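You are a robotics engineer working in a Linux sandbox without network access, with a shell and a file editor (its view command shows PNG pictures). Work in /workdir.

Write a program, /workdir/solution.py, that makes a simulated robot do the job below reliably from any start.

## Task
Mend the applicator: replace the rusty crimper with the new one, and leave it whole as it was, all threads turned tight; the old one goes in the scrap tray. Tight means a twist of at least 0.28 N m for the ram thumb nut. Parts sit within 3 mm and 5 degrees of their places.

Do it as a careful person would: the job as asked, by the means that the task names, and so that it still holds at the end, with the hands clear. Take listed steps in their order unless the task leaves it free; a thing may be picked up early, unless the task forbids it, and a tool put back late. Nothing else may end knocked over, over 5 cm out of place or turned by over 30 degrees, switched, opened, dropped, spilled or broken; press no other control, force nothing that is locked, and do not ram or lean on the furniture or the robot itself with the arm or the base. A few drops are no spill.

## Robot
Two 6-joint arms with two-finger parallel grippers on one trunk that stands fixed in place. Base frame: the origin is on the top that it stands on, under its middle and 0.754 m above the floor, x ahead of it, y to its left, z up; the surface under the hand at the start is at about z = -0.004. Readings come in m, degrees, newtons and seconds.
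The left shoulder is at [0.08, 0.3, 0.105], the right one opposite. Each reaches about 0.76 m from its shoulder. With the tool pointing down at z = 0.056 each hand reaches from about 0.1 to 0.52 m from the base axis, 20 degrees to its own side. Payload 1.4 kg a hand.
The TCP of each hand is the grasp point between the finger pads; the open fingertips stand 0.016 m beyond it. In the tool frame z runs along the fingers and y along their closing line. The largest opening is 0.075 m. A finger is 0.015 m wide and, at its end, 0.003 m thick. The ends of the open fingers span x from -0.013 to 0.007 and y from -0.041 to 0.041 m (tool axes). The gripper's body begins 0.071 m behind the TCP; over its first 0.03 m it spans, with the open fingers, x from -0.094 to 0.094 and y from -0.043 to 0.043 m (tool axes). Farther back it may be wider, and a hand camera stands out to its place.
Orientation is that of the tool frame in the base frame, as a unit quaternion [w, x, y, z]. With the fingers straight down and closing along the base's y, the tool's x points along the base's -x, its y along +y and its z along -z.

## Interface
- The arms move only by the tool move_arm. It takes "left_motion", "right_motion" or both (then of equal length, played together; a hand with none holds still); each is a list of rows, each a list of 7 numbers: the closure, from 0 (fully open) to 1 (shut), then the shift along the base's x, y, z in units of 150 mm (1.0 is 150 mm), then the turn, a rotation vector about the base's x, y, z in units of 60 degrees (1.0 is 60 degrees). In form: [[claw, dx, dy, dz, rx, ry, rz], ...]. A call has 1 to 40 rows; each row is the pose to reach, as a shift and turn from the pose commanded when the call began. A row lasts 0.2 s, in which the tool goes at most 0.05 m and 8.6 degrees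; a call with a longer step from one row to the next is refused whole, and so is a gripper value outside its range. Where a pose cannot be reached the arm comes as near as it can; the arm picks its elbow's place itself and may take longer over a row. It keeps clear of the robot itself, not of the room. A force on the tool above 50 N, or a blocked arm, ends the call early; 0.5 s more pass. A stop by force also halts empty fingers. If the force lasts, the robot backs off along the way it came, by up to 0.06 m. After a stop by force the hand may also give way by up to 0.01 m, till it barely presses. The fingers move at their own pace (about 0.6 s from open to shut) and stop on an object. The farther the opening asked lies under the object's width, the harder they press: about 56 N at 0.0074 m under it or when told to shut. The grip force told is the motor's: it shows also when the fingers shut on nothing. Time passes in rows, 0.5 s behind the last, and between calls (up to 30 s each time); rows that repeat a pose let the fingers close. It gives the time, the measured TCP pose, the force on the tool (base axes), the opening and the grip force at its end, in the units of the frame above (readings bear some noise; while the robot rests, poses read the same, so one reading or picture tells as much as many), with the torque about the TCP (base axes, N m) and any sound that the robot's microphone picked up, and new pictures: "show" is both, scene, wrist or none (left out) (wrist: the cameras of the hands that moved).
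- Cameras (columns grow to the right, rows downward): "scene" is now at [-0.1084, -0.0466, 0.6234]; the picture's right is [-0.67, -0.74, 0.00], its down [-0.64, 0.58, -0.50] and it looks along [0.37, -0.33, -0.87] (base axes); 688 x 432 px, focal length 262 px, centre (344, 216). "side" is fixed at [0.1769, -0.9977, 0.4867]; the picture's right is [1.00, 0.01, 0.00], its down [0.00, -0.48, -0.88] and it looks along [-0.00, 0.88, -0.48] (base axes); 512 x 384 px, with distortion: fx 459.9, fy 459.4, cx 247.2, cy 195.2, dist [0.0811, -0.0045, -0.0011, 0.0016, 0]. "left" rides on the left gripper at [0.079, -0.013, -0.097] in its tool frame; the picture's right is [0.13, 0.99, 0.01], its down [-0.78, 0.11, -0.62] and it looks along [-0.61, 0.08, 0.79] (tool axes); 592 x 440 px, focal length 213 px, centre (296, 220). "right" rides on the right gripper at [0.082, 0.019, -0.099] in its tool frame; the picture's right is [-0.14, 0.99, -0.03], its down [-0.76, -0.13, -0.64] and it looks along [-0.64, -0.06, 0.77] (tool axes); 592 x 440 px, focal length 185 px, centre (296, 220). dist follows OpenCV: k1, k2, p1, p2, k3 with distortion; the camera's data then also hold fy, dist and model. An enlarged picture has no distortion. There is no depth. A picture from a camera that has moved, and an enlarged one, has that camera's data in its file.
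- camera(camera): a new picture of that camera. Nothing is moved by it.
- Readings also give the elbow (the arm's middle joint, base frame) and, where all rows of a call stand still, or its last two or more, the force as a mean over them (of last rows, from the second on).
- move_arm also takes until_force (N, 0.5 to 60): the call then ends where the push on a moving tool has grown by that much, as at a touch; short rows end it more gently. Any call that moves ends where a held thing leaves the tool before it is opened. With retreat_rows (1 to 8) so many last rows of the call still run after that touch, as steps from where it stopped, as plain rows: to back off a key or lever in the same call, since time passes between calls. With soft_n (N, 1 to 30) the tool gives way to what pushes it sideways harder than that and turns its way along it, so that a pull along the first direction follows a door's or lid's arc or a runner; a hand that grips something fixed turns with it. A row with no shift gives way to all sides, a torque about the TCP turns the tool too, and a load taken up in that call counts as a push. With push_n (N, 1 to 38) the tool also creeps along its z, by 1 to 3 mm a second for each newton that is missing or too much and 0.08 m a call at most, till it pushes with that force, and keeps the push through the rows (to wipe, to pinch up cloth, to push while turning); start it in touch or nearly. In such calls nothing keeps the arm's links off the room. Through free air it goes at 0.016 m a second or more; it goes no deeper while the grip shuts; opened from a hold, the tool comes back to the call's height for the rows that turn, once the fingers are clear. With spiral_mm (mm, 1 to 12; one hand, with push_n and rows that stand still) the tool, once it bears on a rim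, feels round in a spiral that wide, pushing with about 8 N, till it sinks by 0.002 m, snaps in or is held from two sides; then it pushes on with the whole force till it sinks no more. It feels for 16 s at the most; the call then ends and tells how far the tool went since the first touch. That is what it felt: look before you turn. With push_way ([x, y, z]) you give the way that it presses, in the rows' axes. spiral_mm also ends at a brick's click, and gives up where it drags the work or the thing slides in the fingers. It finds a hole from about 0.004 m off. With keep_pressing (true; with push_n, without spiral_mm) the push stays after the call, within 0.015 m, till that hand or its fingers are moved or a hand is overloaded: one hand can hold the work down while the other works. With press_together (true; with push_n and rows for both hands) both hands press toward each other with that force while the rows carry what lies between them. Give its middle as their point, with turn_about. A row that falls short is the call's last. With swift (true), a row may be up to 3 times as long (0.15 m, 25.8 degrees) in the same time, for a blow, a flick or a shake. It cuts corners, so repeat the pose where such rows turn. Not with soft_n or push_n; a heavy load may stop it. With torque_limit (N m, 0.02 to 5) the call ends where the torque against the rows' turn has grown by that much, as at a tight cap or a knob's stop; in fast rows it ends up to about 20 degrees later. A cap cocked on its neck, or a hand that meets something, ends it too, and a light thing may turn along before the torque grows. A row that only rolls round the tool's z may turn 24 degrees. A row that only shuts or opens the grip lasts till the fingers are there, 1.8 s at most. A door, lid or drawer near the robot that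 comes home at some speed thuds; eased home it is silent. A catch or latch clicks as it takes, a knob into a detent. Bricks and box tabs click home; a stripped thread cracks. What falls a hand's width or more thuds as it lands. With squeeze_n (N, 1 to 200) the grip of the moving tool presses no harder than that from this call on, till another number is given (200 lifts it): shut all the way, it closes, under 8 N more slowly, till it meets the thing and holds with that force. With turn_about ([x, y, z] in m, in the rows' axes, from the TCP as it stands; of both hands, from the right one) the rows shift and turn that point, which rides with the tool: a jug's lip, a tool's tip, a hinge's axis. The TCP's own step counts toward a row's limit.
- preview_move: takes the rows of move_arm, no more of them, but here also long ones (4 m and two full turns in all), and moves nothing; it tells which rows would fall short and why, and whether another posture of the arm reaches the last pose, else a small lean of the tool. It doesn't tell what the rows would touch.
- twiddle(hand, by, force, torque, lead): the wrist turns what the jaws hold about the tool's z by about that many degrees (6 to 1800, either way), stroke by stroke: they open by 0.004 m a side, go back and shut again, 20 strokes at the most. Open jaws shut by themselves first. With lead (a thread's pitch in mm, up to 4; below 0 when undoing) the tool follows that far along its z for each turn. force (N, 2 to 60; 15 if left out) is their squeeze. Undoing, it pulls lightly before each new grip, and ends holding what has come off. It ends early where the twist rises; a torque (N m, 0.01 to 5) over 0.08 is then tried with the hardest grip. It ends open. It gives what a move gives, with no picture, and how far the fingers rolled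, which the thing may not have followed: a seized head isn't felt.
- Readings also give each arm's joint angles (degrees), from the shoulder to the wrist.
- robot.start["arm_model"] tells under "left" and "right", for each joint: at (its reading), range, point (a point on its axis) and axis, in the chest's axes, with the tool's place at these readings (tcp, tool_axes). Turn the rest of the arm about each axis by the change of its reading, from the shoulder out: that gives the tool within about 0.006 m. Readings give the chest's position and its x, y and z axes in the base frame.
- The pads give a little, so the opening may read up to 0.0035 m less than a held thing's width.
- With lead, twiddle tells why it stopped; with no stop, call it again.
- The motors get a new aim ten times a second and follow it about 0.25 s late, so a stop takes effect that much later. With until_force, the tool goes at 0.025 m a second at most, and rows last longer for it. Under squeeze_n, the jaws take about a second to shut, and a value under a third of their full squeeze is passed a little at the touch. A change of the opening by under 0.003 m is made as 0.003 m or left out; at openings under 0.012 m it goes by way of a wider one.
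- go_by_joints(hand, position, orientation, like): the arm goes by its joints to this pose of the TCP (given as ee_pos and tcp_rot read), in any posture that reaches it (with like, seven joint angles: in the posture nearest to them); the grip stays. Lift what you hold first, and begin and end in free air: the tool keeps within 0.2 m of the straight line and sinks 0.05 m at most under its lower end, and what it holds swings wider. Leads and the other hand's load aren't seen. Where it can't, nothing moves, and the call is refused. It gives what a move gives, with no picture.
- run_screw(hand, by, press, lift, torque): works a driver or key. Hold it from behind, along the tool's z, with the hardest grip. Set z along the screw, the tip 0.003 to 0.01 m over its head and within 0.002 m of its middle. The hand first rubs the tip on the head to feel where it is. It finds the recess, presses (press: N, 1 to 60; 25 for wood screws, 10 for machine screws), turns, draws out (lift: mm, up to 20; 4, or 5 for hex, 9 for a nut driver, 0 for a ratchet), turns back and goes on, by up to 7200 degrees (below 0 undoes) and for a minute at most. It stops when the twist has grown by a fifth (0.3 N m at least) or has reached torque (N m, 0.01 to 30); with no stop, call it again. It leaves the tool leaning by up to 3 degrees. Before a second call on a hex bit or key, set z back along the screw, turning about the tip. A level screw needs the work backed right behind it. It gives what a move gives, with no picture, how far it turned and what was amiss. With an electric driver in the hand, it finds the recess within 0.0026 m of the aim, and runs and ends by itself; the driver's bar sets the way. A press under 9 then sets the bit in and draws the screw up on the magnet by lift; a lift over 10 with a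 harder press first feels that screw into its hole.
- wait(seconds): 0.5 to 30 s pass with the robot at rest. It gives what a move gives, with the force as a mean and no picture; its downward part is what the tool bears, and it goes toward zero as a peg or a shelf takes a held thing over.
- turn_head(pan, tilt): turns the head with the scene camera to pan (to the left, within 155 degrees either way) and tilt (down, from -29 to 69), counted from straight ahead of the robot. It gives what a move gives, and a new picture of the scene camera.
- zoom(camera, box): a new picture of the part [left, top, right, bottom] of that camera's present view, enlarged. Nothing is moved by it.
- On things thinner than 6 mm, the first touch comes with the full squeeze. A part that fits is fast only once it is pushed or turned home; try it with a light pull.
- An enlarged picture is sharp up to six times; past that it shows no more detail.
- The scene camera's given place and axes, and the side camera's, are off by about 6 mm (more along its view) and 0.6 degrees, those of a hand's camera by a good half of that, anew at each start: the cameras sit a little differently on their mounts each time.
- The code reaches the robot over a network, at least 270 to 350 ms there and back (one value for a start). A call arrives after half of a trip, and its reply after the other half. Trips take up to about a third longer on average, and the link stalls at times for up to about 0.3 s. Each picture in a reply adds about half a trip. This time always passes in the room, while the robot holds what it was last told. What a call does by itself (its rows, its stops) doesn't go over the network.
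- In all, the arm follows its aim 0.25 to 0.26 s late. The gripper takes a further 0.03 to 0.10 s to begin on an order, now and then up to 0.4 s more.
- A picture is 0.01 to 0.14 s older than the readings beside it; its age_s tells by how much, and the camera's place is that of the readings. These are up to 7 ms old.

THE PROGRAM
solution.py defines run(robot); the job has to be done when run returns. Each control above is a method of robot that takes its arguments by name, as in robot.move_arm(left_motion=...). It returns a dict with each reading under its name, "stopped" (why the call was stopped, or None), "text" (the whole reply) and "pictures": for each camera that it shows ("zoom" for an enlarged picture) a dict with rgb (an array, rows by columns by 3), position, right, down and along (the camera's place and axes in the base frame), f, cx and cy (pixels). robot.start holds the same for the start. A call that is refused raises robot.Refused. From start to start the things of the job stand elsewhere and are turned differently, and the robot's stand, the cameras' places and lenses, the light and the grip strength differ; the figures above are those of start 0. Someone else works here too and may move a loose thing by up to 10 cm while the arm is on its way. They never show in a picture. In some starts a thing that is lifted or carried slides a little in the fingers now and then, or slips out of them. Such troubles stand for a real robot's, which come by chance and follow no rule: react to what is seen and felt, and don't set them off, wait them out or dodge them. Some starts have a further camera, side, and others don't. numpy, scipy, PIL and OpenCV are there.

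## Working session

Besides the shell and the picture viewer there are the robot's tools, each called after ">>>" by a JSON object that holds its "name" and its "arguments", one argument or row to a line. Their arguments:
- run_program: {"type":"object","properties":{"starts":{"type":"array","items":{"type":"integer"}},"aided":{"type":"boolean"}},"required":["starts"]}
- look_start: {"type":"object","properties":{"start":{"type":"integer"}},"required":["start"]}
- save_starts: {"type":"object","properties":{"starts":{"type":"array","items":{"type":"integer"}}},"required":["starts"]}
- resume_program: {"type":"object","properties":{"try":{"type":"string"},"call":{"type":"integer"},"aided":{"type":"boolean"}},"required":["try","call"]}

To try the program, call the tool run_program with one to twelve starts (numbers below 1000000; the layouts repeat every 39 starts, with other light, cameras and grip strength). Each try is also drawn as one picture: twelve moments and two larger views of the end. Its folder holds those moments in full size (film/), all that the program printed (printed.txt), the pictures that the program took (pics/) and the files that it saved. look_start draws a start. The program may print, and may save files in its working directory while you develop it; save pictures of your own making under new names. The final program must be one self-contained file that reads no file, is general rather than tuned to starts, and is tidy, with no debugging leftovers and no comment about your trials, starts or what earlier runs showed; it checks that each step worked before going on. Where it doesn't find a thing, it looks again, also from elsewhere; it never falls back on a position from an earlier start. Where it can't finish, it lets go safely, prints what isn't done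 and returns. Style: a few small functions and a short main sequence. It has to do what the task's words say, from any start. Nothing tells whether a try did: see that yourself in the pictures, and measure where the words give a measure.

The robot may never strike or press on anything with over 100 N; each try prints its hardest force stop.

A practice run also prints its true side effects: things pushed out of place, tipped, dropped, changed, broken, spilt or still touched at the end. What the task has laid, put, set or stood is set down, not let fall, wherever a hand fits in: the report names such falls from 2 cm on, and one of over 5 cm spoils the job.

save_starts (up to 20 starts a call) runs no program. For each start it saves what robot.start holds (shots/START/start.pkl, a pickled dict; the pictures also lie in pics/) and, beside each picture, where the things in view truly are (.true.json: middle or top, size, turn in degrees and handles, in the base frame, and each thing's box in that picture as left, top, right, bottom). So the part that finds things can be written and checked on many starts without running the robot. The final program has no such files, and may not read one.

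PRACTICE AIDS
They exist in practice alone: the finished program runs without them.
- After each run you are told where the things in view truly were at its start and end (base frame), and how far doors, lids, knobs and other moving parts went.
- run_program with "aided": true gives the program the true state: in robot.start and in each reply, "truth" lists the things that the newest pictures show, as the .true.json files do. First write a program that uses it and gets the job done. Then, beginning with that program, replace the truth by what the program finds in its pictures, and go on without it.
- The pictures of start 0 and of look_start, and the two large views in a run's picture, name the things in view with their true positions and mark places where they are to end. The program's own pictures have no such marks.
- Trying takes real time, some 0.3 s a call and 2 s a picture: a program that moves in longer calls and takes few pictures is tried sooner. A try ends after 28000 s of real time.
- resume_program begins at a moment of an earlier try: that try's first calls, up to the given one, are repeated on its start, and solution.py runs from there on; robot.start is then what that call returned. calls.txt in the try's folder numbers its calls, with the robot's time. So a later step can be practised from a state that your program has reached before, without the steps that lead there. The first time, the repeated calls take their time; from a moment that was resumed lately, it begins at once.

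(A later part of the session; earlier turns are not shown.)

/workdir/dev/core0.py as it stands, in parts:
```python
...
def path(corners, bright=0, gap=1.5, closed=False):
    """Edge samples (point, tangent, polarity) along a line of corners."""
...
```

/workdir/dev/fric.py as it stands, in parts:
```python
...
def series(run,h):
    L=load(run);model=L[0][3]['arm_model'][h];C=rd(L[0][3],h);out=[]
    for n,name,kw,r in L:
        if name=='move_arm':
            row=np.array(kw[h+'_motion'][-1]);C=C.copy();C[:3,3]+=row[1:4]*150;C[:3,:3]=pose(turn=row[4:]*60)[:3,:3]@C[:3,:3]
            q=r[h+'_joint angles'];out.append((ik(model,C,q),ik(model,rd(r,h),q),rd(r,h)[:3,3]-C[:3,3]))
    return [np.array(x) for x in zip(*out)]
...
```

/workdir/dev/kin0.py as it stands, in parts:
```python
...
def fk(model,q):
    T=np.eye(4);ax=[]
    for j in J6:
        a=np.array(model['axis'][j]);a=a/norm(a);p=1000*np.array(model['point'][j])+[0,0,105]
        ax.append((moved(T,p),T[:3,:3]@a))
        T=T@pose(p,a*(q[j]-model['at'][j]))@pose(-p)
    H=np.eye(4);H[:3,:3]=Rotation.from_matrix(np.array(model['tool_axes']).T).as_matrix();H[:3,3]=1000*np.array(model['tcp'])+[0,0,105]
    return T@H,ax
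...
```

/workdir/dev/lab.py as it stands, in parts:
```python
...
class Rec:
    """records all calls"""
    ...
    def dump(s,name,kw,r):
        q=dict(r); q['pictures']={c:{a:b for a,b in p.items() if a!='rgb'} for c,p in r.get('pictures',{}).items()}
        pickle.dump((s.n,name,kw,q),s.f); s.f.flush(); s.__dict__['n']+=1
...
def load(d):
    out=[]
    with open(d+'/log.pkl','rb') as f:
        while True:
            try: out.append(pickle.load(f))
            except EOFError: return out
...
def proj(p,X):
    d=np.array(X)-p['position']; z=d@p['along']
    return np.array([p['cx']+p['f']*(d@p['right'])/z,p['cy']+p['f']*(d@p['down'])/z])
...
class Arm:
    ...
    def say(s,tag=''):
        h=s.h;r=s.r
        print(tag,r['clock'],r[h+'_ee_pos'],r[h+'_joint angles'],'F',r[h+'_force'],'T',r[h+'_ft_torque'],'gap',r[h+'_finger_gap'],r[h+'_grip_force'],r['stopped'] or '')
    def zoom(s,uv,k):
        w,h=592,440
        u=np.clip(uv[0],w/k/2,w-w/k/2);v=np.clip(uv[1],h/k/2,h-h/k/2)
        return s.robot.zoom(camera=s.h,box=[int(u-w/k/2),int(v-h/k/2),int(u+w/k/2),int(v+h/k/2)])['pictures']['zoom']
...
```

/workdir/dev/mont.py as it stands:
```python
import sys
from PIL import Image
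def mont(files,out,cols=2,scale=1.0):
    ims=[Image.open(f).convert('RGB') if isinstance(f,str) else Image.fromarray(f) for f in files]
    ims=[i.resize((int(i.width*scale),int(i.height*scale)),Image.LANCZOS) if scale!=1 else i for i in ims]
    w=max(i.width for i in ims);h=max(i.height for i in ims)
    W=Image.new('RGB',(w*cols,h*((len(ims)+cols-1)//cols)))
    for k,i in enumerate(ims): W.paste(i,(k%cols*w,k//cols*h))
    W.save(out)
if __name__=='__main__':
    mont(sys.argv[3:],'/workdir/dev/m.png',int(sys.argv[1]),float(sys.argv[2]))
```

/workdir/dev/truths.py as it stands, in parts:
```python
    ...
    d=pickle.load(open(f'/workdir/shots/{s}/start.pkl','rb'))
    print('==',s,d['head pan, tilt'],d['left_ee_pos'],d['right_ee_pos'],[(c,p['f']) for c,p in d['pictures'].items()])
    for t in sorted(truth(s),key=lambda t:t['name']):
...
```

```bash
cd /workdir
cat > dev/sol.py <<'E'
"""Mend the applicator: change its rusty crimper for the new one.

Lengths are in mm and angles in degrees; a pose is a 4 x 4 matrix. The hand's
camera finds everything by fitting the things' edges to its pictures.
"""
from collections import namedtuple

import cv2
import numpy as np
from numpy.linalg import inv, norm
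from scipy.optimize import least_squares
from scipy.spatial import ConvexHull
from scipy.spatial.transform import Rotation


class Trouble(Exception):
    """A step could not be done."""


# ---------------------------------------------------------------- poses

def pose(shift=(0, 0, 0), turn=(0, 0, 0)):
    T = np.eye(4)
    T[:3, :3] = cv2.Rodrigues(np.radians(np.array(turn, float)))[0]
    T[:3, 3] = shift
    return T


def level(place, yaw=0):
    return pose(place, (0, 0, yaw))


def step(x):
    return pose(x[:3], x[3:])


def as_step(T):
    return np.r_[T[:3, 3], Rotation.from_matrix(T[:3, :3]).as_rotvec(degrees=True)]


def difference(A, B):
    """Shift and turn, in base axes, that lead from pose B to pose A."""
    return np.r_[A[:3, 3] - B[:3, 3], as_step(A @ inv(B))[3:]]


def moved(T, points):
    return np.asarray(points, float) @ T[:3, :3].T + T[:3, 3]


def raised(T, by):
    return pose((0, 0, by)) @ T


def heading(T):
    return np.degrees(np.arctan2(T[1, 0], T[0, 0]))


def tilt(T):
    return np.degrees(np.arccos(min(1, abs(T[2, 2]))))


def pointing_down(place, yaw):
    """The hand with its fingers down and its camera toward yaw."""
    return level(place, yaw) @ pose(turn=(180, 0, 0))


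# ---------------------------------------------------------------- shapes
# An edge sample is a point, a tangent and a sign that tells whether the inner
# side is the brighter (1), the darker (-1) or either (0). Solids are convex.

Shape = namedtuple("Shape", "edges solids")
SEAT, THICK, STUD_X, STUD_TOP, NUT_HEIGHT, FINGERTIP = 30, 8, 25, 74, 15, 14.7


def lines(corners, z=None, bright=0, gap=1.5, closed=True):
    corners = np.array([c if z is None else (*c, z) for c in corners], float)
    rows = []
    for a, b in zip(corners, np.roll(corners, -1, 0) if closed else corners[1:]):
        n = max(1, int(norm(b - a) / gap))
        rows += [[*(a + (b - a) * (i + .5) / n), *((b - a) / norm(b - a)), bright] for i in range(n)]
    return np.array(rows)


def ring(x, y, z, radius, bright=0, n=20):
    a = np.arange(n) * 2 * np.pi / n
    c, s, o = np.cos(a), np.sin(a), np.zeros(n)
    return np.c_[x + radius * c, y + radius * s, o + z, -s, c, o, o + bright]


def oblong(x0, x1, y0, y1):
    return [(x0, y0), (x1, y0), (x1, y1), (x0, y1)]


def prism(corners, z0, z1):
    return np.array([(c[0], c[1], z) for c in corners for z in (z0, z1)], float)


def sized(shape, scale):
    return Shape(shape.edges * ([scale] * 3 + [1] * 4), [s * scale for s in shape.solids])


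def plate_shape(width, nose, bore=3.5):
    """A flat part with two holes; nose is its outline's right half ahead of them."""
    half = [(-34, -width / 2)] + nose
    outline = half + [(x, -y) for x, y in half[::-1]]
    holes = [ring(x, 0, THICK, bore, n=24) for x in (-STUD_X, STUD_X)]
    return Shape(np.vstack([lines(outline, THICK)] + holes), [prism(outline, 0, THICK)])


def finger_shape(gap):
    outline = [(-44, 1.9, -29.1), (-17.3, .1, 1), (-4.8, .1, 14.75), (5.85, .1, 14.6),
               (6.1, 2.8, 14.75), (6.45, 7.65, -12.95), (6.65, 26.7, -58.9)]
    knuckle = [(6.5, 0, -13), (6.5, 7.7, -13), (-30, 0, -13), (-30, 7.7, -13)]
    solids = [np.vstack([knuckle, prism(oblong(-5, 6, 0, 2.8), 14, 14.7)]),
              np.vstack([knuckle, prism(oblong(-72, 6.7, 0, 27), -75, -59)])]
    edges = lines(outline, bright=1, gap=1, closed=False) + [0, gap / 2, 0, 0, 0, 0, 0]
    return Shape(np.vstack([edges, edges * [1, -1, 1, 1, -1, 1, -1]]),
                 [(s + [0, gap / 2, 0]) * [1, side, 1] for s in solids for side in (1, -1)])


BODY = Shape(
    np.vstack([lines([(-112, y), (82, y)], 9, gap=4, closed=False) for y in (-45, 45)]
              + [lines([(x, -37), (x, 37)], 9, gap=4, closed=False) for x in (-120, 90)]
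              + [ring(x, y, 13.95, 2.05, -1) for x in (-108, 78) for y in (-34, 34)]
              + [ring(-58, y, 25.05, 1.6, -1) for y in (-21.5, 21.5)]
              + [lines(oblong(-12.05, 32.05, -38.5, -25.4), 10.1, 1),
                 lines(oblong(-77, -65, -14.1, 14.1), 38.3, gap=2.5)]),
    [prism(oblong(-120, 90, -45, 45), 0, 9), prism(oblong(-85, 48, -14, 14), 9, 26),
     prism(oblong(-70, -46, -29, 29), 9, 22), prism(oblong(-77, -65, -14, 14), 9, 38.3),
     prism(oblong(-116, -78, -17, 17), 9, 42)])
NUT = Shape(np.vstack([ring(0, 0, NUT_HEIGHT, 12.2, n=48), ring(0, 0, NUT_HEIGHT, 3.1, -1, 32)]),
            [prism(ring(0, 0, 0, 12.5, n=12), 5, NUT_HEIGHT)])
STACK = Shape(np.zeros((0, 7)), [prism(oblong(-34, 68, -12, 12), SEAT, 54), prism(oblong(-37, 37, -13, 13), SEAT, 78)])
CRIMPER = plate_shape(20, [(54, -10), (68, -6), (68, -3), (57, -2)])
SPACER = plate_shape(22, [(34, -11)])
PUNCH = plate_shape(24, [(47, -12), (62, -7), (62, -4), (51, -2.7)])
CLAMP = plate_shape(26, [(34, -13)])


# ---------------------------------------------------------------- vision

Match = namedtuple("Match", "pose support info")


def hidden(points, eye, solids, margin):
    """Which points cannot be seen from eye for the solids, grown by margin."""
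    out = np.zeros(len(points), bool)
    for solid in solids:
        planes = ConvexHull(solid).equations
        far = planes[:, :3] @ eye + planes[:, 3] - margin
        near = points @ planes[:, :3].T + planes[:, 3] - margin
        cross = near / (near - far + 1e-12)
        enter = np.where(near > 0, np.where(far < 0, cross, 2), 0).max(1)
        out |= enter < np.where((near <= 0) & (far > 0), cross, 1).min(1)
    return out


def camera_pose(data):
    T = pose(1000 * np.array(data["position"]))
    T[:3, :3] = Rotation.from_matrix(np.c_[data["right"], data["down"], data["along"]]).as_matrix()
    return T


def edge_maps(image):
    """How clear an edge there is at each pixel, for eight directions across it."""
    gx, gy = (cv2.Sobel(image, -1, *d, scale=.25) for d in ((1, 0), (0, 1)))
    maps = []
    for a in np.arange(8) * np.pi / 8:
        c, s = float(np.cos(a)), float(np.sin(a))
        across = norm(gx * c + gy * s, axis=2) - 1.5 * norm(gy * c - gx * s, axis=2)
        clear = np.clip((across / (image.mean(2) + 40) - .03) / .12, 0, 1)
        maps.append(cv2.GaussianBlur(cv2.dilate(clear, np.ones((3, 3))), (0, 0), 1))
    return maps


class Picture:
    """A picture, the camera's true pose, and the solids that ride in front of it."""

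    def __init__(self, data, camera, screens):
        self.image = cv2.GaussianBlur(data["rgb"].astype("f4"), (0, 0), .8)
        self.f, self.centre = data["f"], np.array([data["cx"], data["cy"]]) - .5
        self.size = np.array(self.image.shape[1::-1])
        self.told, self.camera, self.screens = camera_pose(data), camera, screens

    def pixels(self, points):
        local = (points - self.camera[:3, 3]) @ self.camera[:3, :3]
        return local[..., :2] / np.maximum(local[..., 2:], 1) * self.f + self.centre

    def colours(self, uv):
        return cv2.remap(self.image, uv.astype("f4"), None, cv2.INTER_LINEAR, borderMode=cv2.BORDER_REPLICATE)

    def shows(self, points, others=()):
        uv = self.pixels(points)
        inside = np.all((uv > 4) & (uv < self.size - 5), 1)
        return inside & ~hidden(points, self.camera[:3, 3], [*self.screens, *others], 1.5)

    def from_above(self, xs, ys, z):
        """The picture laid onto a level plane (rows along y), and where that is valid."""
        uv = self.pixels(np.stack(np.broadcast_arrays(xs[None], ys[:, None], z), -1))
        clear = np.ones(self.image.shape[:2], "u1")
        for solid in self.screens:
            cv2.fillConvexPoly(clear, cv2.convexHull(self.pixels(solid).astype("i4")), 0)
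        clear = cv2.erode(clear, np.ones((9, 9)), borderValue=0)
        return self.colours(uv), cv2.remap(clear, uv.astype("f4"), None, cv2.INTER_NEAREST) > 0

    def steps(self, uv, normal, bright, reach):
        """Where, and how clearly, the colour steps along each normal."""
        offsets = np.arange(-reach - 2, reach + 3.)
        line = uv[:, None] + offsets[:, None] * normal[:, None]
        side = (normal[:, ::-1] * [1, -1])[:, None]
        colour = sum(self.colours(line + k * side) for k in (-1, 0, 1)) / 3
        slope = colour[:, 2:] - colour[:, :-2]
        size = norm(slope, axis=2)
        a, b, c = size[:, :-2], size[:, 1:-1], size[:, 2:]
        peak = (b > a) & (b >= c) & (slope[:, 1:-1].sum(2) * bright[:, None] >= 0)
        where = offsets[2:-2] + np.clip((c - a) / np.maximum(4 * b - 2 * a - 2 * c, 1e-6), -.5, .5)
        return where, peak * np.clip((b / (colour[:, 2:-2].mean(2) + 40) - .04) / .2, 0, 1)

    def fit(self, shape, guess, spread, reach=3, others=()):
        """Draw a shape onto the edges within reach of it; spread is the guess's uncertainty."""
        points = moved(guess, shape.edges[:, :3])
        own = [moved(guess, s) for s in shape.solids]
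        edges = shape.edges[self.shows(points, others) & ~hidden(points, self.camera[:3, 3], own, -.3)]
        if len(edges) < .2 * len(points):
            return Match(guess, 0, None)

        def trace(x, ahead=0):
            return self.pixels(moved(guess @ step(x), edges[:, :3] + ahead * edges[:, 3:6]))

        x, rows, prior = np.zeros(6), np.arange(len(edges)), np.diag(1 / np.square(spread))
        widest = max(4, reach * self.f / norm(points.mean(0) - self.camera[:3, 3]))
        for span in np.geomspace(widest, 3, 4).round():
            uv = trace(x)
            normal = (trace(x, .1) - uv)[:, ::-1] * [1, -1]
            normal /= norm(normal, axis=1, keepdims=True) + 1e-9
            where, strength = self.steps(uv, normal, edges[:, 6], span)
            J = np.array([((trace(x + .01 * e) - uv) * normal).sum(1) / .01 for e in np.eye(6)]).T
            start = x
            for width in span * np.array([.6, .5, .4, .3, .25, .25]):
                miss = where - (J @ (x - start))[:, None]
                weight = strength / (1 + (miss / width) ** 2) ** 2 / 2
                best = weight.argmax(1)
                miss, weight = miss[rows, best], weight[rows, best]
                info = J.T @ (J * weight[:, None])
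                x = x + np.linalg.solve(info + prior, J.T @ (weight * miss) - prior @ x)
        return Match(guess @ step(x), np.mean((abs(miss) < 1.2) & (weight > .02)), info)

    def candidates(self, shape, around, radius, yaws, cell, count=5):
        """Level poses near a place at which a shape's flat edges meet the picture's."""
        top = np.median(shape.edges[:, 2])
        edges = shape.edges[abs(shape.edges[:, 2] - top) < 5][::2]
        rim = int(norm(edges[:, :2], axis=1).max() / cell) + 2
        n = int(radius / cell)
        grid = cell * np.arange(-n - rim, n + rim + 1)
        image, valid = self.from_above(around[0] + grid, around[1] + grid, around[2] + top)
        maps = [m * valid for m in edge_maps(image)]
        best, turned = np.zeros((2, 2 * n + 1, 2 * n + 1), "f4")
        for yaw in yaws:
            R = level((0, 0, 0), yaw)
            spots = (moved(R, edges[:, :3]) / cell).round().astype(int) + rim
            ways = ((np.degrees(np.arctan2(edges[:, 4], edges[:, 3])) + yaw + 90) / 22.5).round().astype(int) % 8
            votes = np.zeros_like(best)
            for (u, v, _), way in zip(spots, ways):
                votes += maps[way][v:v + 2 * n + 1, u:u + 2 * n + 1]
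            turned[votes > best] = yaw
            best = np.maximum(best, votes)
        found = []
        while len(found) < count and best.max() > .25 * len(edges):
            v, u = np.unravel_index(best.argmax(), best.shape)
            found.append(level(np.add(around, [(u - n) * cell, (v - n) * cell, 0]), turned[v, u]))
            cv2.circle(best, (int(u), int(v)), 6, 0, -1)
        return found


def best_of(matches):
    return max(matches, key=lambda m: m.support, default=Match(None, 0, None))


# ---------------------------------------------------------------- the arm

class Arm:
    """One arm, moved and read in true poses: its readings corrected by a model of their errors."""
    JOINTS = [0, 1, 3, 4, 5, 6]
    STICK = np.array([.4, .6, .75, .45, .35, .5])    # how far friction lets each joint lag
    SAG = np.array([0, .65, 1.15, 0, 0, 0]) / 250    # each joint's give per mm of lever

    def __init__(self, robot, side):
        self.robot, self.side, self.reply = robot, side, robot.start
        model, chest = robot.start["arm_model"][side], 1000 * np.array(robot.start["chest position"])
        self.home, self.limits, axes, points = (
            np.array(model[key], float)[self.JOINTS] for key in ("at", "range", "axis", "point"))
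        self.axes, self.points = axes / norm(axes, axis=1, keepdims=True), 1000 * points + chest
        self.tool = pose(1000 * np.array(model["tcp"]) + chest)
        self.tool[:3, :3] = Rotation.from_matrix(np.transpose(model["tool_axes"])).as_matrix()
        self.foot = self.points[0] * [1, 1, 0]
        self.offsets, self.flange = np.zeros(6), np.eye(4)
        self.aim, self.opening = self.told, 75
        self.lens = robot.camera(camera=side)["pictures"][side]
        self.told_mount = self.mount = inv(self.told) @ camera_pose(self.lens)

    def read(self, name):
        return np.array(self.reply[f"{self.side}_{name}"])

    @property
    def joints(self):
        return self.read("joint angles")[self.JOINTS]

    @property
    def gap(self):
        return 1000 * self.read("finger_gap")

    @property
    def told(self):
        turn = Rotation.from_quat(np.roll(self.read("tcp_rot"), -1)).as_rotvec(degrees=True)
        return pose(1000 * self.read("ee_pos"), turn)

    @property
    def hand(self):
        return self.corrected(self.told, self.joints)

    def forward(self, joints):
        """The tool's pose at these joint angles, and its motion per degree of each."""
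        T, axes, points = np.eye(4), [], []
        for axis, point, angle in zip(self.axes, self.points, joints - self.home):
            axes.append(T[:3, :3] @ axis)
            points.append(moved(T, point))
            turn = pose(point, axis * angle)
            turn[:3, 3] -= turn[:3, :3] @ point
            T = T @ turn
        T = T @ self.tool
        return T, np.c_[np.radians(np.cross(axes, T[:3, 3] - np.array(points))), axes].T

    def corrected(self, told, joints):
        plain, J = self.forward(joints)
        true, _ = self.forward(joints + self.offsets - self.SAG * np.degrees(J[2]))
        return true @ inv(plain) @ told @ self.flange

    def solve(self, hand):
        """The joint readings at which the hand truly has this pose, and their room to the limits."""
        wrist = moved(hand, moved(inv(self.tool), self.points[5])) - self.foot
        bearing = np.degrees(np.arctan2(wrist[1], wrist[0]))
        roll = (heading(hand) - bearing) % 360 - 180
        joints = np.array([bearing * np.sign(self.axes[0, 2]), 10, 80, 85, 90, roll * np.sign(self.axes[5, 2])])
        for _ in range(25):
            told, J = self.forward(joints)
            miss = difference(hand, self.corrected(told, joints))
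            if norm(miss) < .02:
                return joints, min((joints - self.limits[:, 0]).min(), (self.limits[:, 1] - joints).min())
            joints = joints + np.clip(np.linalg.lstsq(J, miss, rcond=None)[0], -20, 20)
        return joints, -90

    def play(self, aims, **options):
        """Run through these aims (poses as the motors read them), one a row."""
        for first in range(0, len(aims), 40):
            part = aims[first:first + 40]
            rows = [[1 - self.opening / 75, *(difference(a, self.aim) / ([150] * 3 + [60] * 3))] for a in part]
            self.reply = self.robot.move_arm(**{f"{self.side}_motion": np.array(rows).tolist()}, **options)
            self.aim = part[-1]
            if self.reply["stopped"]:
                self.aim = self.told
                return False
        return True

    def line_to(self, aim, pace):
        way = difference(aim, self.aim)
        n = int(max(norm(way[:3]) / pace, norm(way[3:]) / 6)) + 1
        return [pose(self.aim[:3, 3] + way[:3] * t, way[3:] * t) @ pose(-self.aim[:3, 3]) @ self.aim
                for t in np.arange(1, n + 1) / n]

    def slide(self, hand, pace=8, **options):
        """Go straight to a pose, each joint led by as much as it will lag."""
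        start, end = self.solve(self.hand)[0], self.solve(hand)[0]
        lead = self.STICK * np.tanh(8 * (end - start) / max(1, abs(end - start).max()))
        aims = self.line_to(self.forward(start + lead)[0], 20)
        held, self.aim = self.aim, aims[-1]
        aims += self.line_to(self.forward(end + lead)[0], pace)
        self.aim = held
        return self.play(aims, **options)

    def swing(self, hand):
        """Go to a pose through free air, by the joints, with an even change of height."""
        start, end = self.joints, np.clip(self.solve(hand)[0], *self.limits.T)
        z0, z1 = self.told[2, 3], self.forward(end)[0][2, 3]
        n = int(abs(end - start) @ [1, .7, .7, 0, 1, 1] / 6) + 3
        aims = [self.forward(start + (end - start) * t)[0] for t in np.arange(1, n + 1) / n]
        for aim, z in zip(aims, np.linspace(z0, z1, n + 1)[1:]):
            aim[2, 3] = z
        return self.play(self.line_to(aims[0], 30) + aims[1:])

    def settle(self, hand, within=.7, tries=5):
        """Come to rest at a pose: a dying wiggle frees the joints from their friction."""
        joints = self.solve(hand)[0]
        wiggle = [self.forward(joints + self.STICK * [1, 1, -1, 1, 1, 1] * size)[0]
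                  for size in [*(2.6 * (-.87) ** np.arange(12)), 0]]
        for attempt in range(tries):
            self.play(self.line_to(wiggle[-1], 12) + wiggle)
            miss = difference(self.hand, hand)
            self.aim = self.aim @ step(as_step(inv(self.aim) @ self.told) * (1 if norm(miss) > 1.5 else .4))
            if norm(miss * [1, 1, .8, .4, .4, .4]) < within:
                return True
        return False

    def grip(self, opening, force=200):
        self.opening = float(np.clip(opening, 0, 75))
        self.play([self.aim] * 2, squeeze_n=force)

    def twiddle(self, **how):
        self.reply = self.robot.twiddle(hand=self.side, **how)
        self.aim = self.told
        return self.reply

    def look(self, solids=None, margin=10, box=None):
        """A picture of the hand's camera, enlarged to just show these solids."""
        whole = Picture(self.lens, self.hand @ self.mount, [])
        if solids is not None:
            uv = np.clip(whole.pixels(np.vstack(solids)), 0, whole.size)
            half = whole.size / 2 * np.clip(((np.ptp(uv, axis=0) + 2 * margin) / whole.size).max(), .25, .95)
            middle = np.clip((uv.min(0) + uv.max(0)) / 2, half, whole.size - half)
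            box = np.r_[middle - half, middle + half] / np.tile(whole.size, 2)
        if box is None:
            data = self.robot.camera(camera=self.side)["pictures"][self.side]
        else:
            box = [int(v) for v in box * np.tile(whole.size, 2)]
            data = self.robot.zoom(camera=self.side, box=box)["pictures"]["zoom"]
        hand = self.corrected(camera_pose(data) @ inv(self.told_mount), self.joints)
        return Picture(data, hand @ self.mount, [moved(hand, s) for s in finger_shape(self.gap).solids])

    def lookout(self, bearing, distance, height=150):
        """A pose from which the camera looks outward over the bench."""
        return pointing_down(moved(level(self.foot, bearing), (distance, 0, height)), bearing + 180)


# ---------------------------------------------------------------- calibration

def measure_mount(arm):
    """Find how the camera truly sits on the hand, from the fingers at two openings."""
    seen = []
    for opening in (22, 75):
        arm.grip(opening)
        fingers = finger_shape(opening)
        picture = arm.look([moved(arm.hand, fingers.edges[fingers.edges[:, 2] > -35, :3])])
        picture.camera, picture.screens = arm.told_mount, []
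        guesses = [pose((x, y, 0)) for x in (-4, 0, 4) for y in (-4, 0, 4)]
        match = best_of(picture.fit(fingers, g, [4, 4, 4, .3, .3, .3], 4) for g in guesses)
        if match.support < .6:
            return False
        seen.append(match)
    info = sum(m.info for m in seen) + np.diag(1 / np.square([4, 4, 4, .25, .25, .25]))
    error = np.linalg.solve(info, sum(m.info @ as_step(m.pose) for m in seen))
    arm.mount = inv(step(error)) @ arm.told_mount
    return True


def spot_body(picture, scale, around, radius, yaws):
    """The applicator in a picture whose camera may be some degrees off."""
    body, stack = sized(BODY, scale), sized(STACK, scale)

    def fit(guess, reach):
        return picture.fit(body, guess, [20, 20, 20, 4, 4, 4], reach, [moved(guess, s) for s in stack.solids])

    rough = [fit(g, reach) for g in picture.candidates(body, around, radius, yaws, 2.5, 8) for reach in (6, 14)]
    return best_of(fit(m.pose, 4) for m in rough)


def adjust(arm, views):
    """Fit the arm's errors and the applicator's pose and size to all views of it."""
    first = views[0][0] @ arm.mount @ views[0][2]
    spread = np.r_[.3, .7, .7, 3, 3, 3, [.7] * 3, [.2] * 3, 50, 50, 20, 10, .06]

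    def apply(x):
        arm.offsets, arm.flange = x[:6], step(x[6:12])
        return level(first[:3, 3] * [1, 1, 0] + x[12:15], heading(first) + x[15]), 1 + x[16]

    def misses(x):
        body, scale = apply(x)
        rows = []
        for told, joints, seen in views:
            seen = pose(seen[:3, 3] * (scale - 1)) @ seen
            found = arm.corrected(told, joints) @ arm.mount @ seen
            rows.append(as_step(inv(body) @ found) / [.5, .4, .4, .2, .2, .2])
        return np.r_[np.ravel(rows), x / spread]

    return apply(least_squares(misses, np.zeros(17), x_scale=spread, loss="soft_l1", f_scale=2).x)


def find_applicator(robot):
    """The arm that has the applicator before it, and a first view of that."""
    sides = ["left", "right"][::1 if robot.start["head pan, tilt"][0] > 0 else -1]
    arms = [Arm(robot, side) for side in sides]
    for bearing, distance in ((0, 170), (30, 190), (-30, 190), (0, 240), (0, 130)):
        for arm in arms:
            arm.swing(arm.lookout(bearing, distance))
            picture = arm.look()
            match = spot_body(picture, 1, arm.foot + [220, 0, 0], 230, range(0, 360, 4))
            if match.support > .65:
                return arm, picture, match
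    raise Trouble("the applicator was not found")


def calibrate(arm, picture, match):
    """Look at the applicator from all round; gives its pose and size, and corrects the arm."""
    def view(scale):
        seen = inv(picture.camera) @ match.pose
        seen[:3, 3] /= scale
        return picture.told @ inv(arm.told_mount), arm.joints, seen

    views = [view(1)]
    body, scale = adjust(arm, views)
    mounted = False
    for out, aside, height, roll in ((0, 0, 150, 0), (0, 0, 120, 50), (0, 0, 115, 95), (-20, -90, 125, 70),
                                     (45, 0, 140, 0), (-45, 0, 115, 0), (0, 0, 145, -50), (0, 0, 115, -95),
                                     (-20, 100, 125, -70)):
        x, y, _ = body[:3, 3] - arm.foot
        frame = level(body[:3, 3], np.degrees(np.arctan2(y, x)))
        arm.swing(frame @ pointing_down((max(out, 120 - np.hypot(x, y)), aside, height), 180 + roll))
        mounted = mounted or measure_mount(arm)
        picture = arm.look([moved(body, s * scale) for s in BODY.solids], 25 if len(views) < 4 else 10)
        match = spot_body(picture, scale, body[:3, 3], 40, heading(body) + np.arange(-9, 10, 3))
        if match.support > .75:
            views.append(view(scale))
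            body, scale = adjust(arm, views)
    if len(views) < 6 or not mounted:
        raise Trouble("the applicator could not be measured")
    return adjust(arm, views[1:])
E
cat > dev/wrap.py <<'E'
import sys,pickle,time; sys.path.insert(0,'/workdir/dev')
import numpy as np, cv2, sol
from sol import *
from lab import Rec,things
np.set_printoptions(precision=2,suppress=True,linewidth=220)
PICS=[]
_look=Arm.look
def look(self,*a,**k):
    p=_look(self,*a,**k); p.n=self.robot.n-1
    with open('looks.pkl','ab') as f: pickle.dump(dict(n=p.n,camera=p.camera,screens=p.screens,hand=p.camera@inv(self.mount),tag=TAG[0]),f)
    return p
Arm.look=look
TAG=['']
def keep(arm,name,**more):
    d=dict(arm.__dict__);d.pop('robot');pickle.dump((d,more),open(name+'.pkl','wb'));print('kept',name,'at call',arm.robot.n-1)
def back(robot,f):
    d,more=pickle.load(open(f,'rb'));arm=Arm.__new__(Arm);arm.__dict__.update(d);arm.robot=robot;return arm,more
def brief(r): return ' | '.join(l for l in r['text'].split('\n') if not l.startswith(('left_','right_','chest','head','clock','left joints','right joints')))
def say(arm,tag,ref=None):
    print(tag,arm.robot.n-1,'t',arm.reply['clock'],'' if ref is None else difference(arm.hand,ref).round(1),'F',arm.read('force'),'T',arm.read('ft_torque'),'gap %.1f'%arm.gap,arm.read('grip_force'),brief(arm.reply))
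E
cat > solution.py <<'E'
import sys; sys.path.insert(0,'/workdir/dev')
from wrap import *
def run(robot):
    robot=Rec(robot);t0=time.time()
    arm,pic,m=find_applicator(robot);print(m.support,as_step(m.pose))
    body,k=calibrate(arm,pic,m);print(as_step(body),k,arm.offsets,as_step(arm.flange),as_step(arm.mount@inv(arm.told_mount)),time.time()-t0)
    H=body@pointing_down((25*k,0,(77-8)*k+FINGERTIP),270)
    arm.swing(raised(H,25));arm.grip(38)
    keep(arm,'cal',body=body,k=k)
    print(arm.settle(raised(H,12)));say(arm,'hover',H)
    arm.slide(H,4);say(arm,'slide',H)
    print(arm.settle(H));say(arm,'at',H)
    nut=[moved(body@pose((25*k,0,62*k)),NUT.solids[0]*k)]
    arm.look(nut,20)
    arm.grip(0,15);say(arm,'grip',H);arm.look(nut,20)
    for i in range(4):
        arm.twiddle(by=-900,force=25,torque=1,lead=-1);say(arm,'tw',H);arm.look(nut,20)
        if arm.gap<27*k: break
    print(time.time()-t0)
E
```

```text
(no output)
```

>>> {"name": "run_program", "arguments": {
  "starts": [2],
  "aided": true
}}

```text
start 2: the program ran to its end; ended at 189 s after 40 calls; force stops 0; side effects: the hand isn't clear of ar nut1; ar nut1 was turned back after it was tightened; picture: runs/008_start2/film.png
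truly, at the start (base frame, m): crimper middle [0.302, 0.143, 0.01], turned 82.0 degrees; blue spacer middle [0.242, 0.331, 0.036], turned -92.0 degrees; outer punch middle [0.242, 0.317, 0.044], turned -92.0 degrees; clamp plate middle [0.242, 0.331, 0.052], turned -92.0 degrees; ram thumb nut middle [0.243, 0.356, 0.064], turned 61.0 degrees; ram thumb nut middle [0.242, 0.305, 0.065], turned 104.0 degrees; rusty crimper middle [0.242, 0.314, 0.028], turned -92.0 degrees; scrap tray top [0.119, 0.499, -0.003], turned -51.0 degrees; leaflet middle [0.521, 0.331, 0.121], turned -92.0 degrees; crimper rest middle [0.315, 0.13, -0.001], turned -108.0 degrees; anvils bin middle [0.607, -0.311, 0.051], turned -91.0 degrees; dowels bin middle [0.612, -0.149, 0.051], turned -91.0 degrees; scrap tray middle [0.119, 0.499, 0.007], turned -51.0 degrees; spacers bin middle [0.617, 0.013, 0.051], turned -92.0 degrees; guides bin middle [0.637, 0.624, 0.051], turned -92.0 degrees
truly, at the end (base frame, m): crimper middle [0.302, 0.143, 0.01], turned 82.0 degrees; blue spacer middle [0.242, 0.331, 0.036], turned -92.0 degrees; outer punch middle [0.242, 0.317, 0.044], turned -92.0 degrees; clamp plate middle [0.242, 0.331, 0.052], turned -92.0 degrees; ram thumb nut middle [0.243, 0.356, 0.064], turned 61.0 degrees; ram thumb nut middle [0.242, 0.305, 0.067], turned -136.0 degrees; rusty crimper middle [0.242, 0.314, 0.028], turned -92.0 degrees; scrap tray top [0.119, 0.499, -0.003], turned -51.0 degrees; crimper rest middle [0.315, 0.13, -0.001], turned -108.0 degrees; anvils bin middle [0.607, -0.311, 0.051], turned -91.0 degrees; scrap tray middle [0.119, 0.499, 0.007], turned -51.0 degrees; leaflet middle [0.521, 0.331, 0.121], turned -92.0 degrees; dowels bin middle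 [0.612, -0.149, 0.051], turned -91.0 degrees; spacers bin middle [0.617, 0.013, 0.051], turned -92.0 degrees
0.9295302013422819 [240.79 331.13  -5.61   0.83  -1.97 -94.82]
[228.27 331.64  -6.89  -0.    -0.   -91.64] 1.0274274706598692 [ 0.   -1.05 -0.36  2.71  0.94  3.64] [ 0.51  0.22 -0.01 -0.12  0.1  -0.03] [-2.09 -3.14  1.23  0.09  0.    0.51] 31.153751611709595
kept cal at call 28
True
hover 31 t 67.6 [ 0.3 -0.1 11.7  0.1  0.  -0.1] F [0.9 0.3 0. ] T [-0.02  0.02  0.03] gap 37.7 0.0 
slide 32 t 69.3 [-0.5  0.4 -0.7  0.1 -0.1  0.1] F [ 1.2 -1.   1.1] T [-0.01  0.02  0.01] gap 37.7 0.0 
True
at 33 t 72.9 [-0.1  0.   0.1  0.2 -0.1  0.2] F [-0.6  0.8 -1.1] T [0.02 0.01 0.01] gap 37.7 0.2 
grip 35 t 75.7 [-0.1  0.3 -0.   0.3 -0.1  0.3] F [-0.1 -0.9  1.3] T [ 0.23 -0.02 -0.02] gap 24.1 14.8 
tw 37 t 138.7 [  0.3  -1.2   8.    1.7  -0.3 105.4] F [0.9 0.1 0.4] T [-0.01  0.01 -0.06] gap 74.6 0.1 fingers rolled: -470.0 | strokes: 4
tw 39 t 188.3 [  4.   -0.2  14.    2.6   0.4 -47.6] F [0.5 0.  0.7] T [-0.04  0.07  0.02] gap 0.0 39.3 fingers rolled: -18.0 | strokes: 1 | stopped: the grip shut on nothing
104.91166281700134
```

```bash
cd /workdir; python3 dev/mont.py 3 1 $(ls runs/008_start2/pics/*zoom.png | tail -4 | head -3)
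```

```text
(no output)
```

View /workdir/dev/m.png

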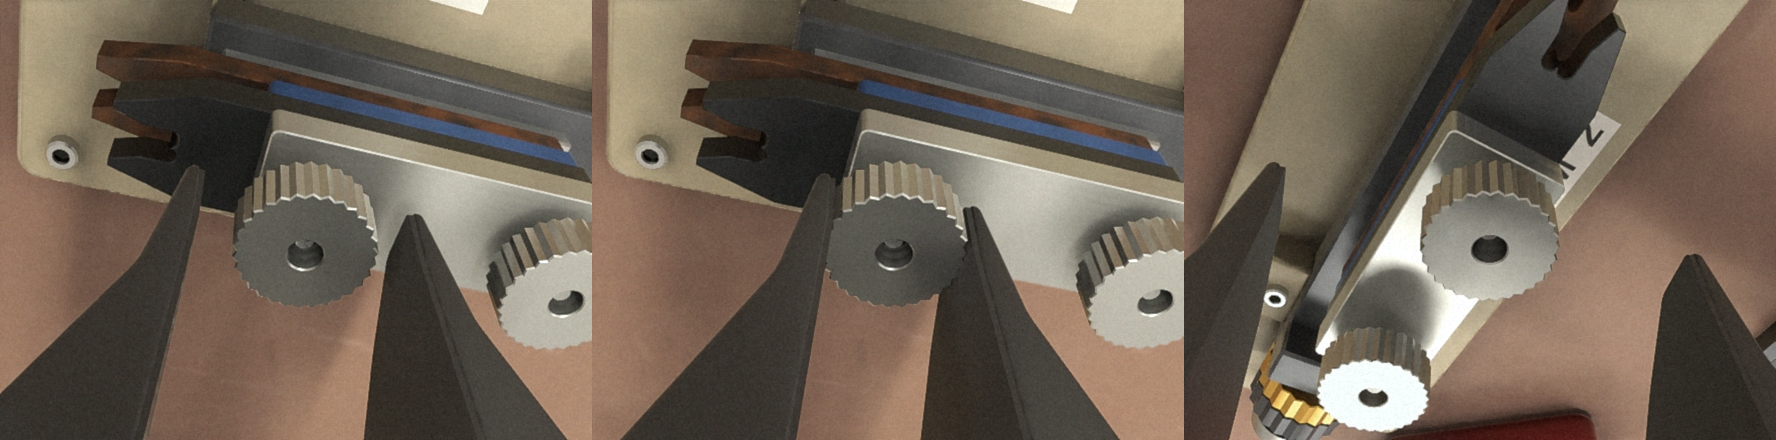

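```bash
cd /workdir
cat > solution.py <<'E'
import sys; sys.path.insert(0,'/workdir/dev')
from wrap import *
def arc(arm,place,y0,y1,dz,pace=8,**o):
    n=int(abs(y1-y0)/pace)+1
    return arm.play([arm.forward(arm.solve(pointing_down(place+[0,0,dz*t],y0+(y1-y0)*t))[0])[0] for t in np.arange(0,n+1)/n],**o)
def run(robot):
    robot=Rec(robot);t0=time.time()
    arm,m=back(robot,'/workdir/runs/008_start2/cal.pkl');body,k=m['body'],m['k']
    nut=sized(NUT,k)
    for sx,park in((25,(30,85)),(-25,(-30,85))):
        N=body@pose((sx*k,0,62.5*k));y0,y1=85,275
        arm.swing(pointing_down(N[:3,3]+[0,0,50],y0));arm.grip(40)
        for i in range(24):
            P=N[:3,3]+[0,0,6*k+FINGERTIP];H=pointing_down(P,y0)
            if i==0: arm.settle(raised(H,14));arm.slide(H)
            arm.settle(H,1.2,2)
            pic=arm.look([moved(N,nut.solids[0])],20);f=pic.fit(nut,N,[.4,.4,2,.2,.2,.1])
            d=difference(f.pose,body@pose((sx*k,0,62*k)));N[2,3]=f.pose[2,3]
            arm.grip(0);g=arm.gap;z0=arm.hand[2,3]
            arc(arm,P,y0,y1,.5);e=difference(arm.hand,pointing_down(P,y1));T=arm.read('ft_torque')[2]
            a=arm.aim;arm.play([raised(a,5),raised(a,10),raised(a,13)]);up=arm.hand[2,3]-z0
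            print(i,'nut',d[:3],'%.2f gap %.1f %.1f'%(f.support,g,arm.gap),'end',e.round(1),T,'pull %.1f'%up,arm.read('force')[2],brief(arm.reply))
            if up>6: break
            arm.play([a,a]);arm.grip(40)
            arc(arm,P,y1,y0,.5,20,swift=True)
        arm.slide(raised(arm.hand,20));say(arm,'up')
        arm.look([moved(arm.hand,prism(oblong(-15,15,-15,15),0,20))])
        H=body@pointing_down((*park,6*k+FINGERTIP),270)
        arm.swing(raised(H,90));arm.slide(raised(H,10),15);arm.settle(raised(H,6));arm.slide(raised(H,-1),3);say(arm,'down',H)
        arm.grip(40);say(arm,'open',H);arm.slide(raised(H,25));arm.look([moved(H,prism(oblong(-15,15,-15,15),0,20))],20);arm.slide(raised(H,90),20)
    keep(arm,'nuts',body=body,k=k)
    print(time.time()-t0)
E
```

```text
(no output)
```

>>> {"name": "resume_program", "arguments": {
  "try": "008_start2",
  "call": 28,
  "aided": true
}}

```text
start 2: the program ran to its end; ended at 509 s after 188 calls; force stops 0; side effects: none; picture: runs/009_start2/film.png
truly, at the start (base frame, m): crimper middle [0.302, 0.143, 0.01], turned 82.0 degrees; blue spacer middle [0.242, 0.331, 0.036], turned -92.0 degrees; outer punch middle [0.242, 0.317, 0.044], turned -92.0 degrees; clamp plate middle [0.242, 0.331, 0.052], turned -92.0 degrees; ram thumb nut middle [0.243, 0.356, 0.064], turned 61.0 degrees; ram thumb nut middle [0.242, 0.305, 0.065], turned 104.0 degrees; rusty crimper middle [0.242, 0.314, 0.028], turned -92.0 degrees; scrap tray top [0.119, 0.499, -0.003], turned -51.0 degrees; leaflet middle [0.521, 0.331, 0.121], turned -92.0 degrees; crimper rest middle [0.315, 0.13, -0.001], turned -108.0 degrees; anvils bin middle [0.607, -0.311, 0.051], turned -91.0 degrees; dowels bin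 middle [0.612, -0.149, 0.051], turned -91.0 degrees; scrap tray middle [0.119, 0.499, 0.007], turned -51.0 degrees; spacers bin middle [0.617, 0.013, 0.051], turned -92.0 degrees; guides bin middle [0.637, 0.624, 0.051], turned -92.0 degrees
truly, at the end (base frame, m): crimper middle [0.302, 0.143, 0.01], turned 82.0 degrees; blue spacer middle [0.242, 0.331, 0.036], turned -92.0 degrees; outer punch middle [0.242, 0.317, 0.044], turned -92.0 degrees; clamp plate middle [0.242, 0.331, 0.052], turned -92.0 degrees; ram thumb nut middle [0.327, 0.358, 0.001], turned -119.0 degrees; ram thumb nut middle [0.326, 0.298, 0.001], turned -94.0 degrees; rusty crimper middle [0.242, 0.314, 0.028], turned -92.0 degrees; scrap tray top [0.119, 0.499, -0.003], turned -51.0 degrees; leaflet middle [0.521, 0.331, 0.121], turned -92.0 degrees; anvils bin middle [0.607, -0.311, 0.051], turned -91.0 degrees; crimper rest middle [0.315, 0.13, -0.001], turned -108.0 degrees; scrap tray middle [0.119, 0.499, 0.007], turned -51.0 degrees; dowels bin middle [0.612, -0.149, 0.051], turned -91.0 degrees; spacers bin middle [0.617, 0.013, 0.051], turned -92.0 degrees; guides bin middle [0.637, 0.624, 0.051], turned -92.0 degrees
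4.5 end [-0.1 -0.5  1.4 -0.1  0.3 -1.8] -0.05 pull 1.6 -9.0 
2 nut [-0.08  0.03  1.32] 0.75 gap 24.3 24.3 end [ 0.   1.   1.  -0.1  0.4 -1.5] -0.07 pull 1.5 -10.0 
3 nut [0.19 0.11 1.6 ] 0.81 gap 23.6 23.6 end [-0.1  0.4  2.2  0.   0.3 -1. ] -0.09 pull 1.7 -13.1 
4 nut [-0.01  0.1   1.91] 0.72 gap 24.3 24.3 end [ 0.   0.4  1.5 -0.1  0.4 -1.6] -0.06 pull 1.6 -10.4 
5 nut [ 0.07 -0.01  3.05] 0.84 gap 24.5 24.5 end [ 0.   0.1  1.2 -0.3  0.3 -1.6] -0.07 pull 1.7 -11.4 
6 nut [-0.1   0.02  3.56] 0.82 gap 24.0 24.0 end [ 0.1  0.1  1.5 -0.1  0.4 -1.5] -0.07 pull 1.7 -11.5 
7 nut [-0.15  0.11  3.44] 0.80 gap 24.0 24.0 end [-0.   0.6  2.8  0.2 -0.  -0.4] 0.0 pull 1.1 -8.3 
8 nut [0.07 0.04 4.39] 0.78 gap 24.5 24.5 end [ 0.6 -0.1  1.7 -0.   0.5 -0.5] -0.06 pull 8.8 -2.0 
up 77 t 243.5  F [ 0.2 -0.5 -2.5] T [-0.02 -0.02 -0.02] gap 24.5 51.6 
down 84 t 264.5 [-0.3  0.1 -0.9  0.   0.2 -0.1] F [ 0.5 -0.1  1.7] T [-0.01 -0.03 -0.04] gap 24.5 51.6 
open 85 t 266.0 [-0.7  0.1 -1.   0.   0.3 -0.1] F [ 0.2 -0.1  0.5] T [-0.01  0.03  0.01] gap 40.5 0.0 
0 nut [-0.26  0.01 -0.43] 0.86 gap 24.3 24.3 end [ 0.5 -0.5  1.6 -0.4  0.2 -1.7] -0.05 pull 2.3 -9.3 
1 nut [-0.39 -0.04 -1.18] 0.84 gap 23.6 23.6 end [ 0.5 -0.2  1.1 -0.5  0.4 -1.7] -0.09 pull 2.4 -10.0 
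2 nut [-0.18 -0.08  0.15] 0.74 gap 24.3 24.3 end [ 0.1  0.5  2.1 -0.3  0.2 -1.5] -0.04 pull 2.1 -11.5 
3 nut [-0.18  0.02  0.23] 0.80 gap 24.5 24.5 end [ 0.3 -0.4  1.2 -0.3  0.3 -1.2] -0.09 pull 2.7 -11.0 
4 nut [-0.29 -0.    1.02] 0.75 gap 24.0 24.0 end [ 0.3 -0.2  1.7 -0.2  0.3 -2. ] -0.08 pull 2.2 -8.3 
5 nut [-0.27 -0.02  1.34] 0.78 gap 24.1 24.1 end [ 0.5  0.1  1.6 -0.3  0.2 -1.7] -0.08 pull 2.2 -10.5 
6 nut [-0.24 -0.14  3.3 ] 0.82 gap 24.5 24.5 end [ 0.4 -1.   1.2 -0.5  0.6 -1.8] -0.09 pull 2.2 -10.6 
7 nut [-0.46  0.08  2.55] 0.81 gap 24.1 24.1 end [ 0.2  0.3  1.3  0.   0.3 -1.7] -0.11 pull 2.5 -12.5 
8 nut [-0.33 -0.02  3.02] 0.76 gap 23.6 23.6 end [ 0.1  0.2  1.9  0.   0.3 -1.2] -0.09 pull 2.7 -11.4 
9 nut [-0.19 -0.    3.73] 0.82 gap 24.3 24.3 end [ 0.3 -0.2  2.4 -0.3  0.3 -2. ] -0.07 pull 2.2 -11.1 
10 nut [-0.26  0.04  4.08] 0.81 gap 24.5 24.5 end [ 0.7 -0.4  1.8 -0.3  0.6 -1. ] -0.01 pull 10.0 -2.6 
up 178 t 486.0  F [-0.5 -0.8 -2.1] T [ 0.04 -0.03  0.01] gap 24.5 51.9 
down 184 t 503.5 [-0.8 -0.   0.4 -0.  -0.2 -0.1] F [ 0.  -0.3  1. ] T [-0.01  0.01 -0.01] gap 24.5 52.0 
open 185 t 505.0 [-0.6 -0.5 -0.1  0.  -0.1  0.2] F [1.  0.  1.5] T [-0.03  0.03  0.  ] gap 40.5 0.0 
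kept nuts at call 188
297.1283223628998
```

```bash
cd /workdir
cat > solution.py <<'E'
import sys; sys.path.insert(0,'/workdir/dev')
from wrap import *
def run(robot):
    robot=Rec(robot);t0=time.time()
    arm,m=back(robot,'/workdir/runs/009_start2/nuts.pkl');body,k=m['body'],m['k']
    allb=[moved(body,s*k) for s in BODY.solids]
    def views(c,solids,tag,z=100):
        for psi in(0,-50,-90,-130,-180):
            arm.swing(body@pointing_down((*c,z),psi));TAG[0]=tag;arm.look(solids)
    parks=((-10,130),(0,-75),(-90,85),(-120,130))
    for i,(name,sh,w) in enumerate((('clamp',CLAMP,26),('punch',PUNCH,24),('spacer',SPACER,22),('rusty',CRIMPER,20))):
        P=body@pose((0,0,(54-8*i)*k));G=pointing_down((0,0,1.5+FINGERTIP),(0,180,0,180)[i]);H=P@G
        arm.swing(body@pose((0,0,100))@G);arm.grip(w*k+12)
        TAG[0]=('on',name);arm.look(allb)
        arm.settle(raised(H,14),1.2);arm.slide(H);arm.settle(H)
        arm.grip(0);say(arm,name,H);TAG[0]=('grip',name);arm.look(allb)
        for z in(12,25,(74+10-54+8*i)*k):
            arm.slide(raised(H,z),5)
        say(arm,' up',H);TAG[0]=('held',name);arm.look(allb)
        H=body@pose((*parks[i],0))@G
        arm.swing(raised(H,90));arm.slide(raised(H,10),15);arm.settle(raised(H,6));arm.slide(raised(H,-1),3);say(arm,' down',H)
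        arm.grip(w*k+12);arm.slide(raised(H,25));TAG[0]=('lying',name);arm.look([moved(H@inv(G),sh.solids[0]*k)],10);arm.slide(raised(H,90),20)
    arm.grip(75)
    keep(arm,'bare',body=body,k=k,parks=parks)
    views((0,0),[moved(body,prism(oblong(-70,90,-45,45),10,30)*k),moved(body,prism(oblong(-30,30,-5,5),10,78)*k)],('studs',),110)
    print(time.time()-t0)
E
```

```text
(no output)
```

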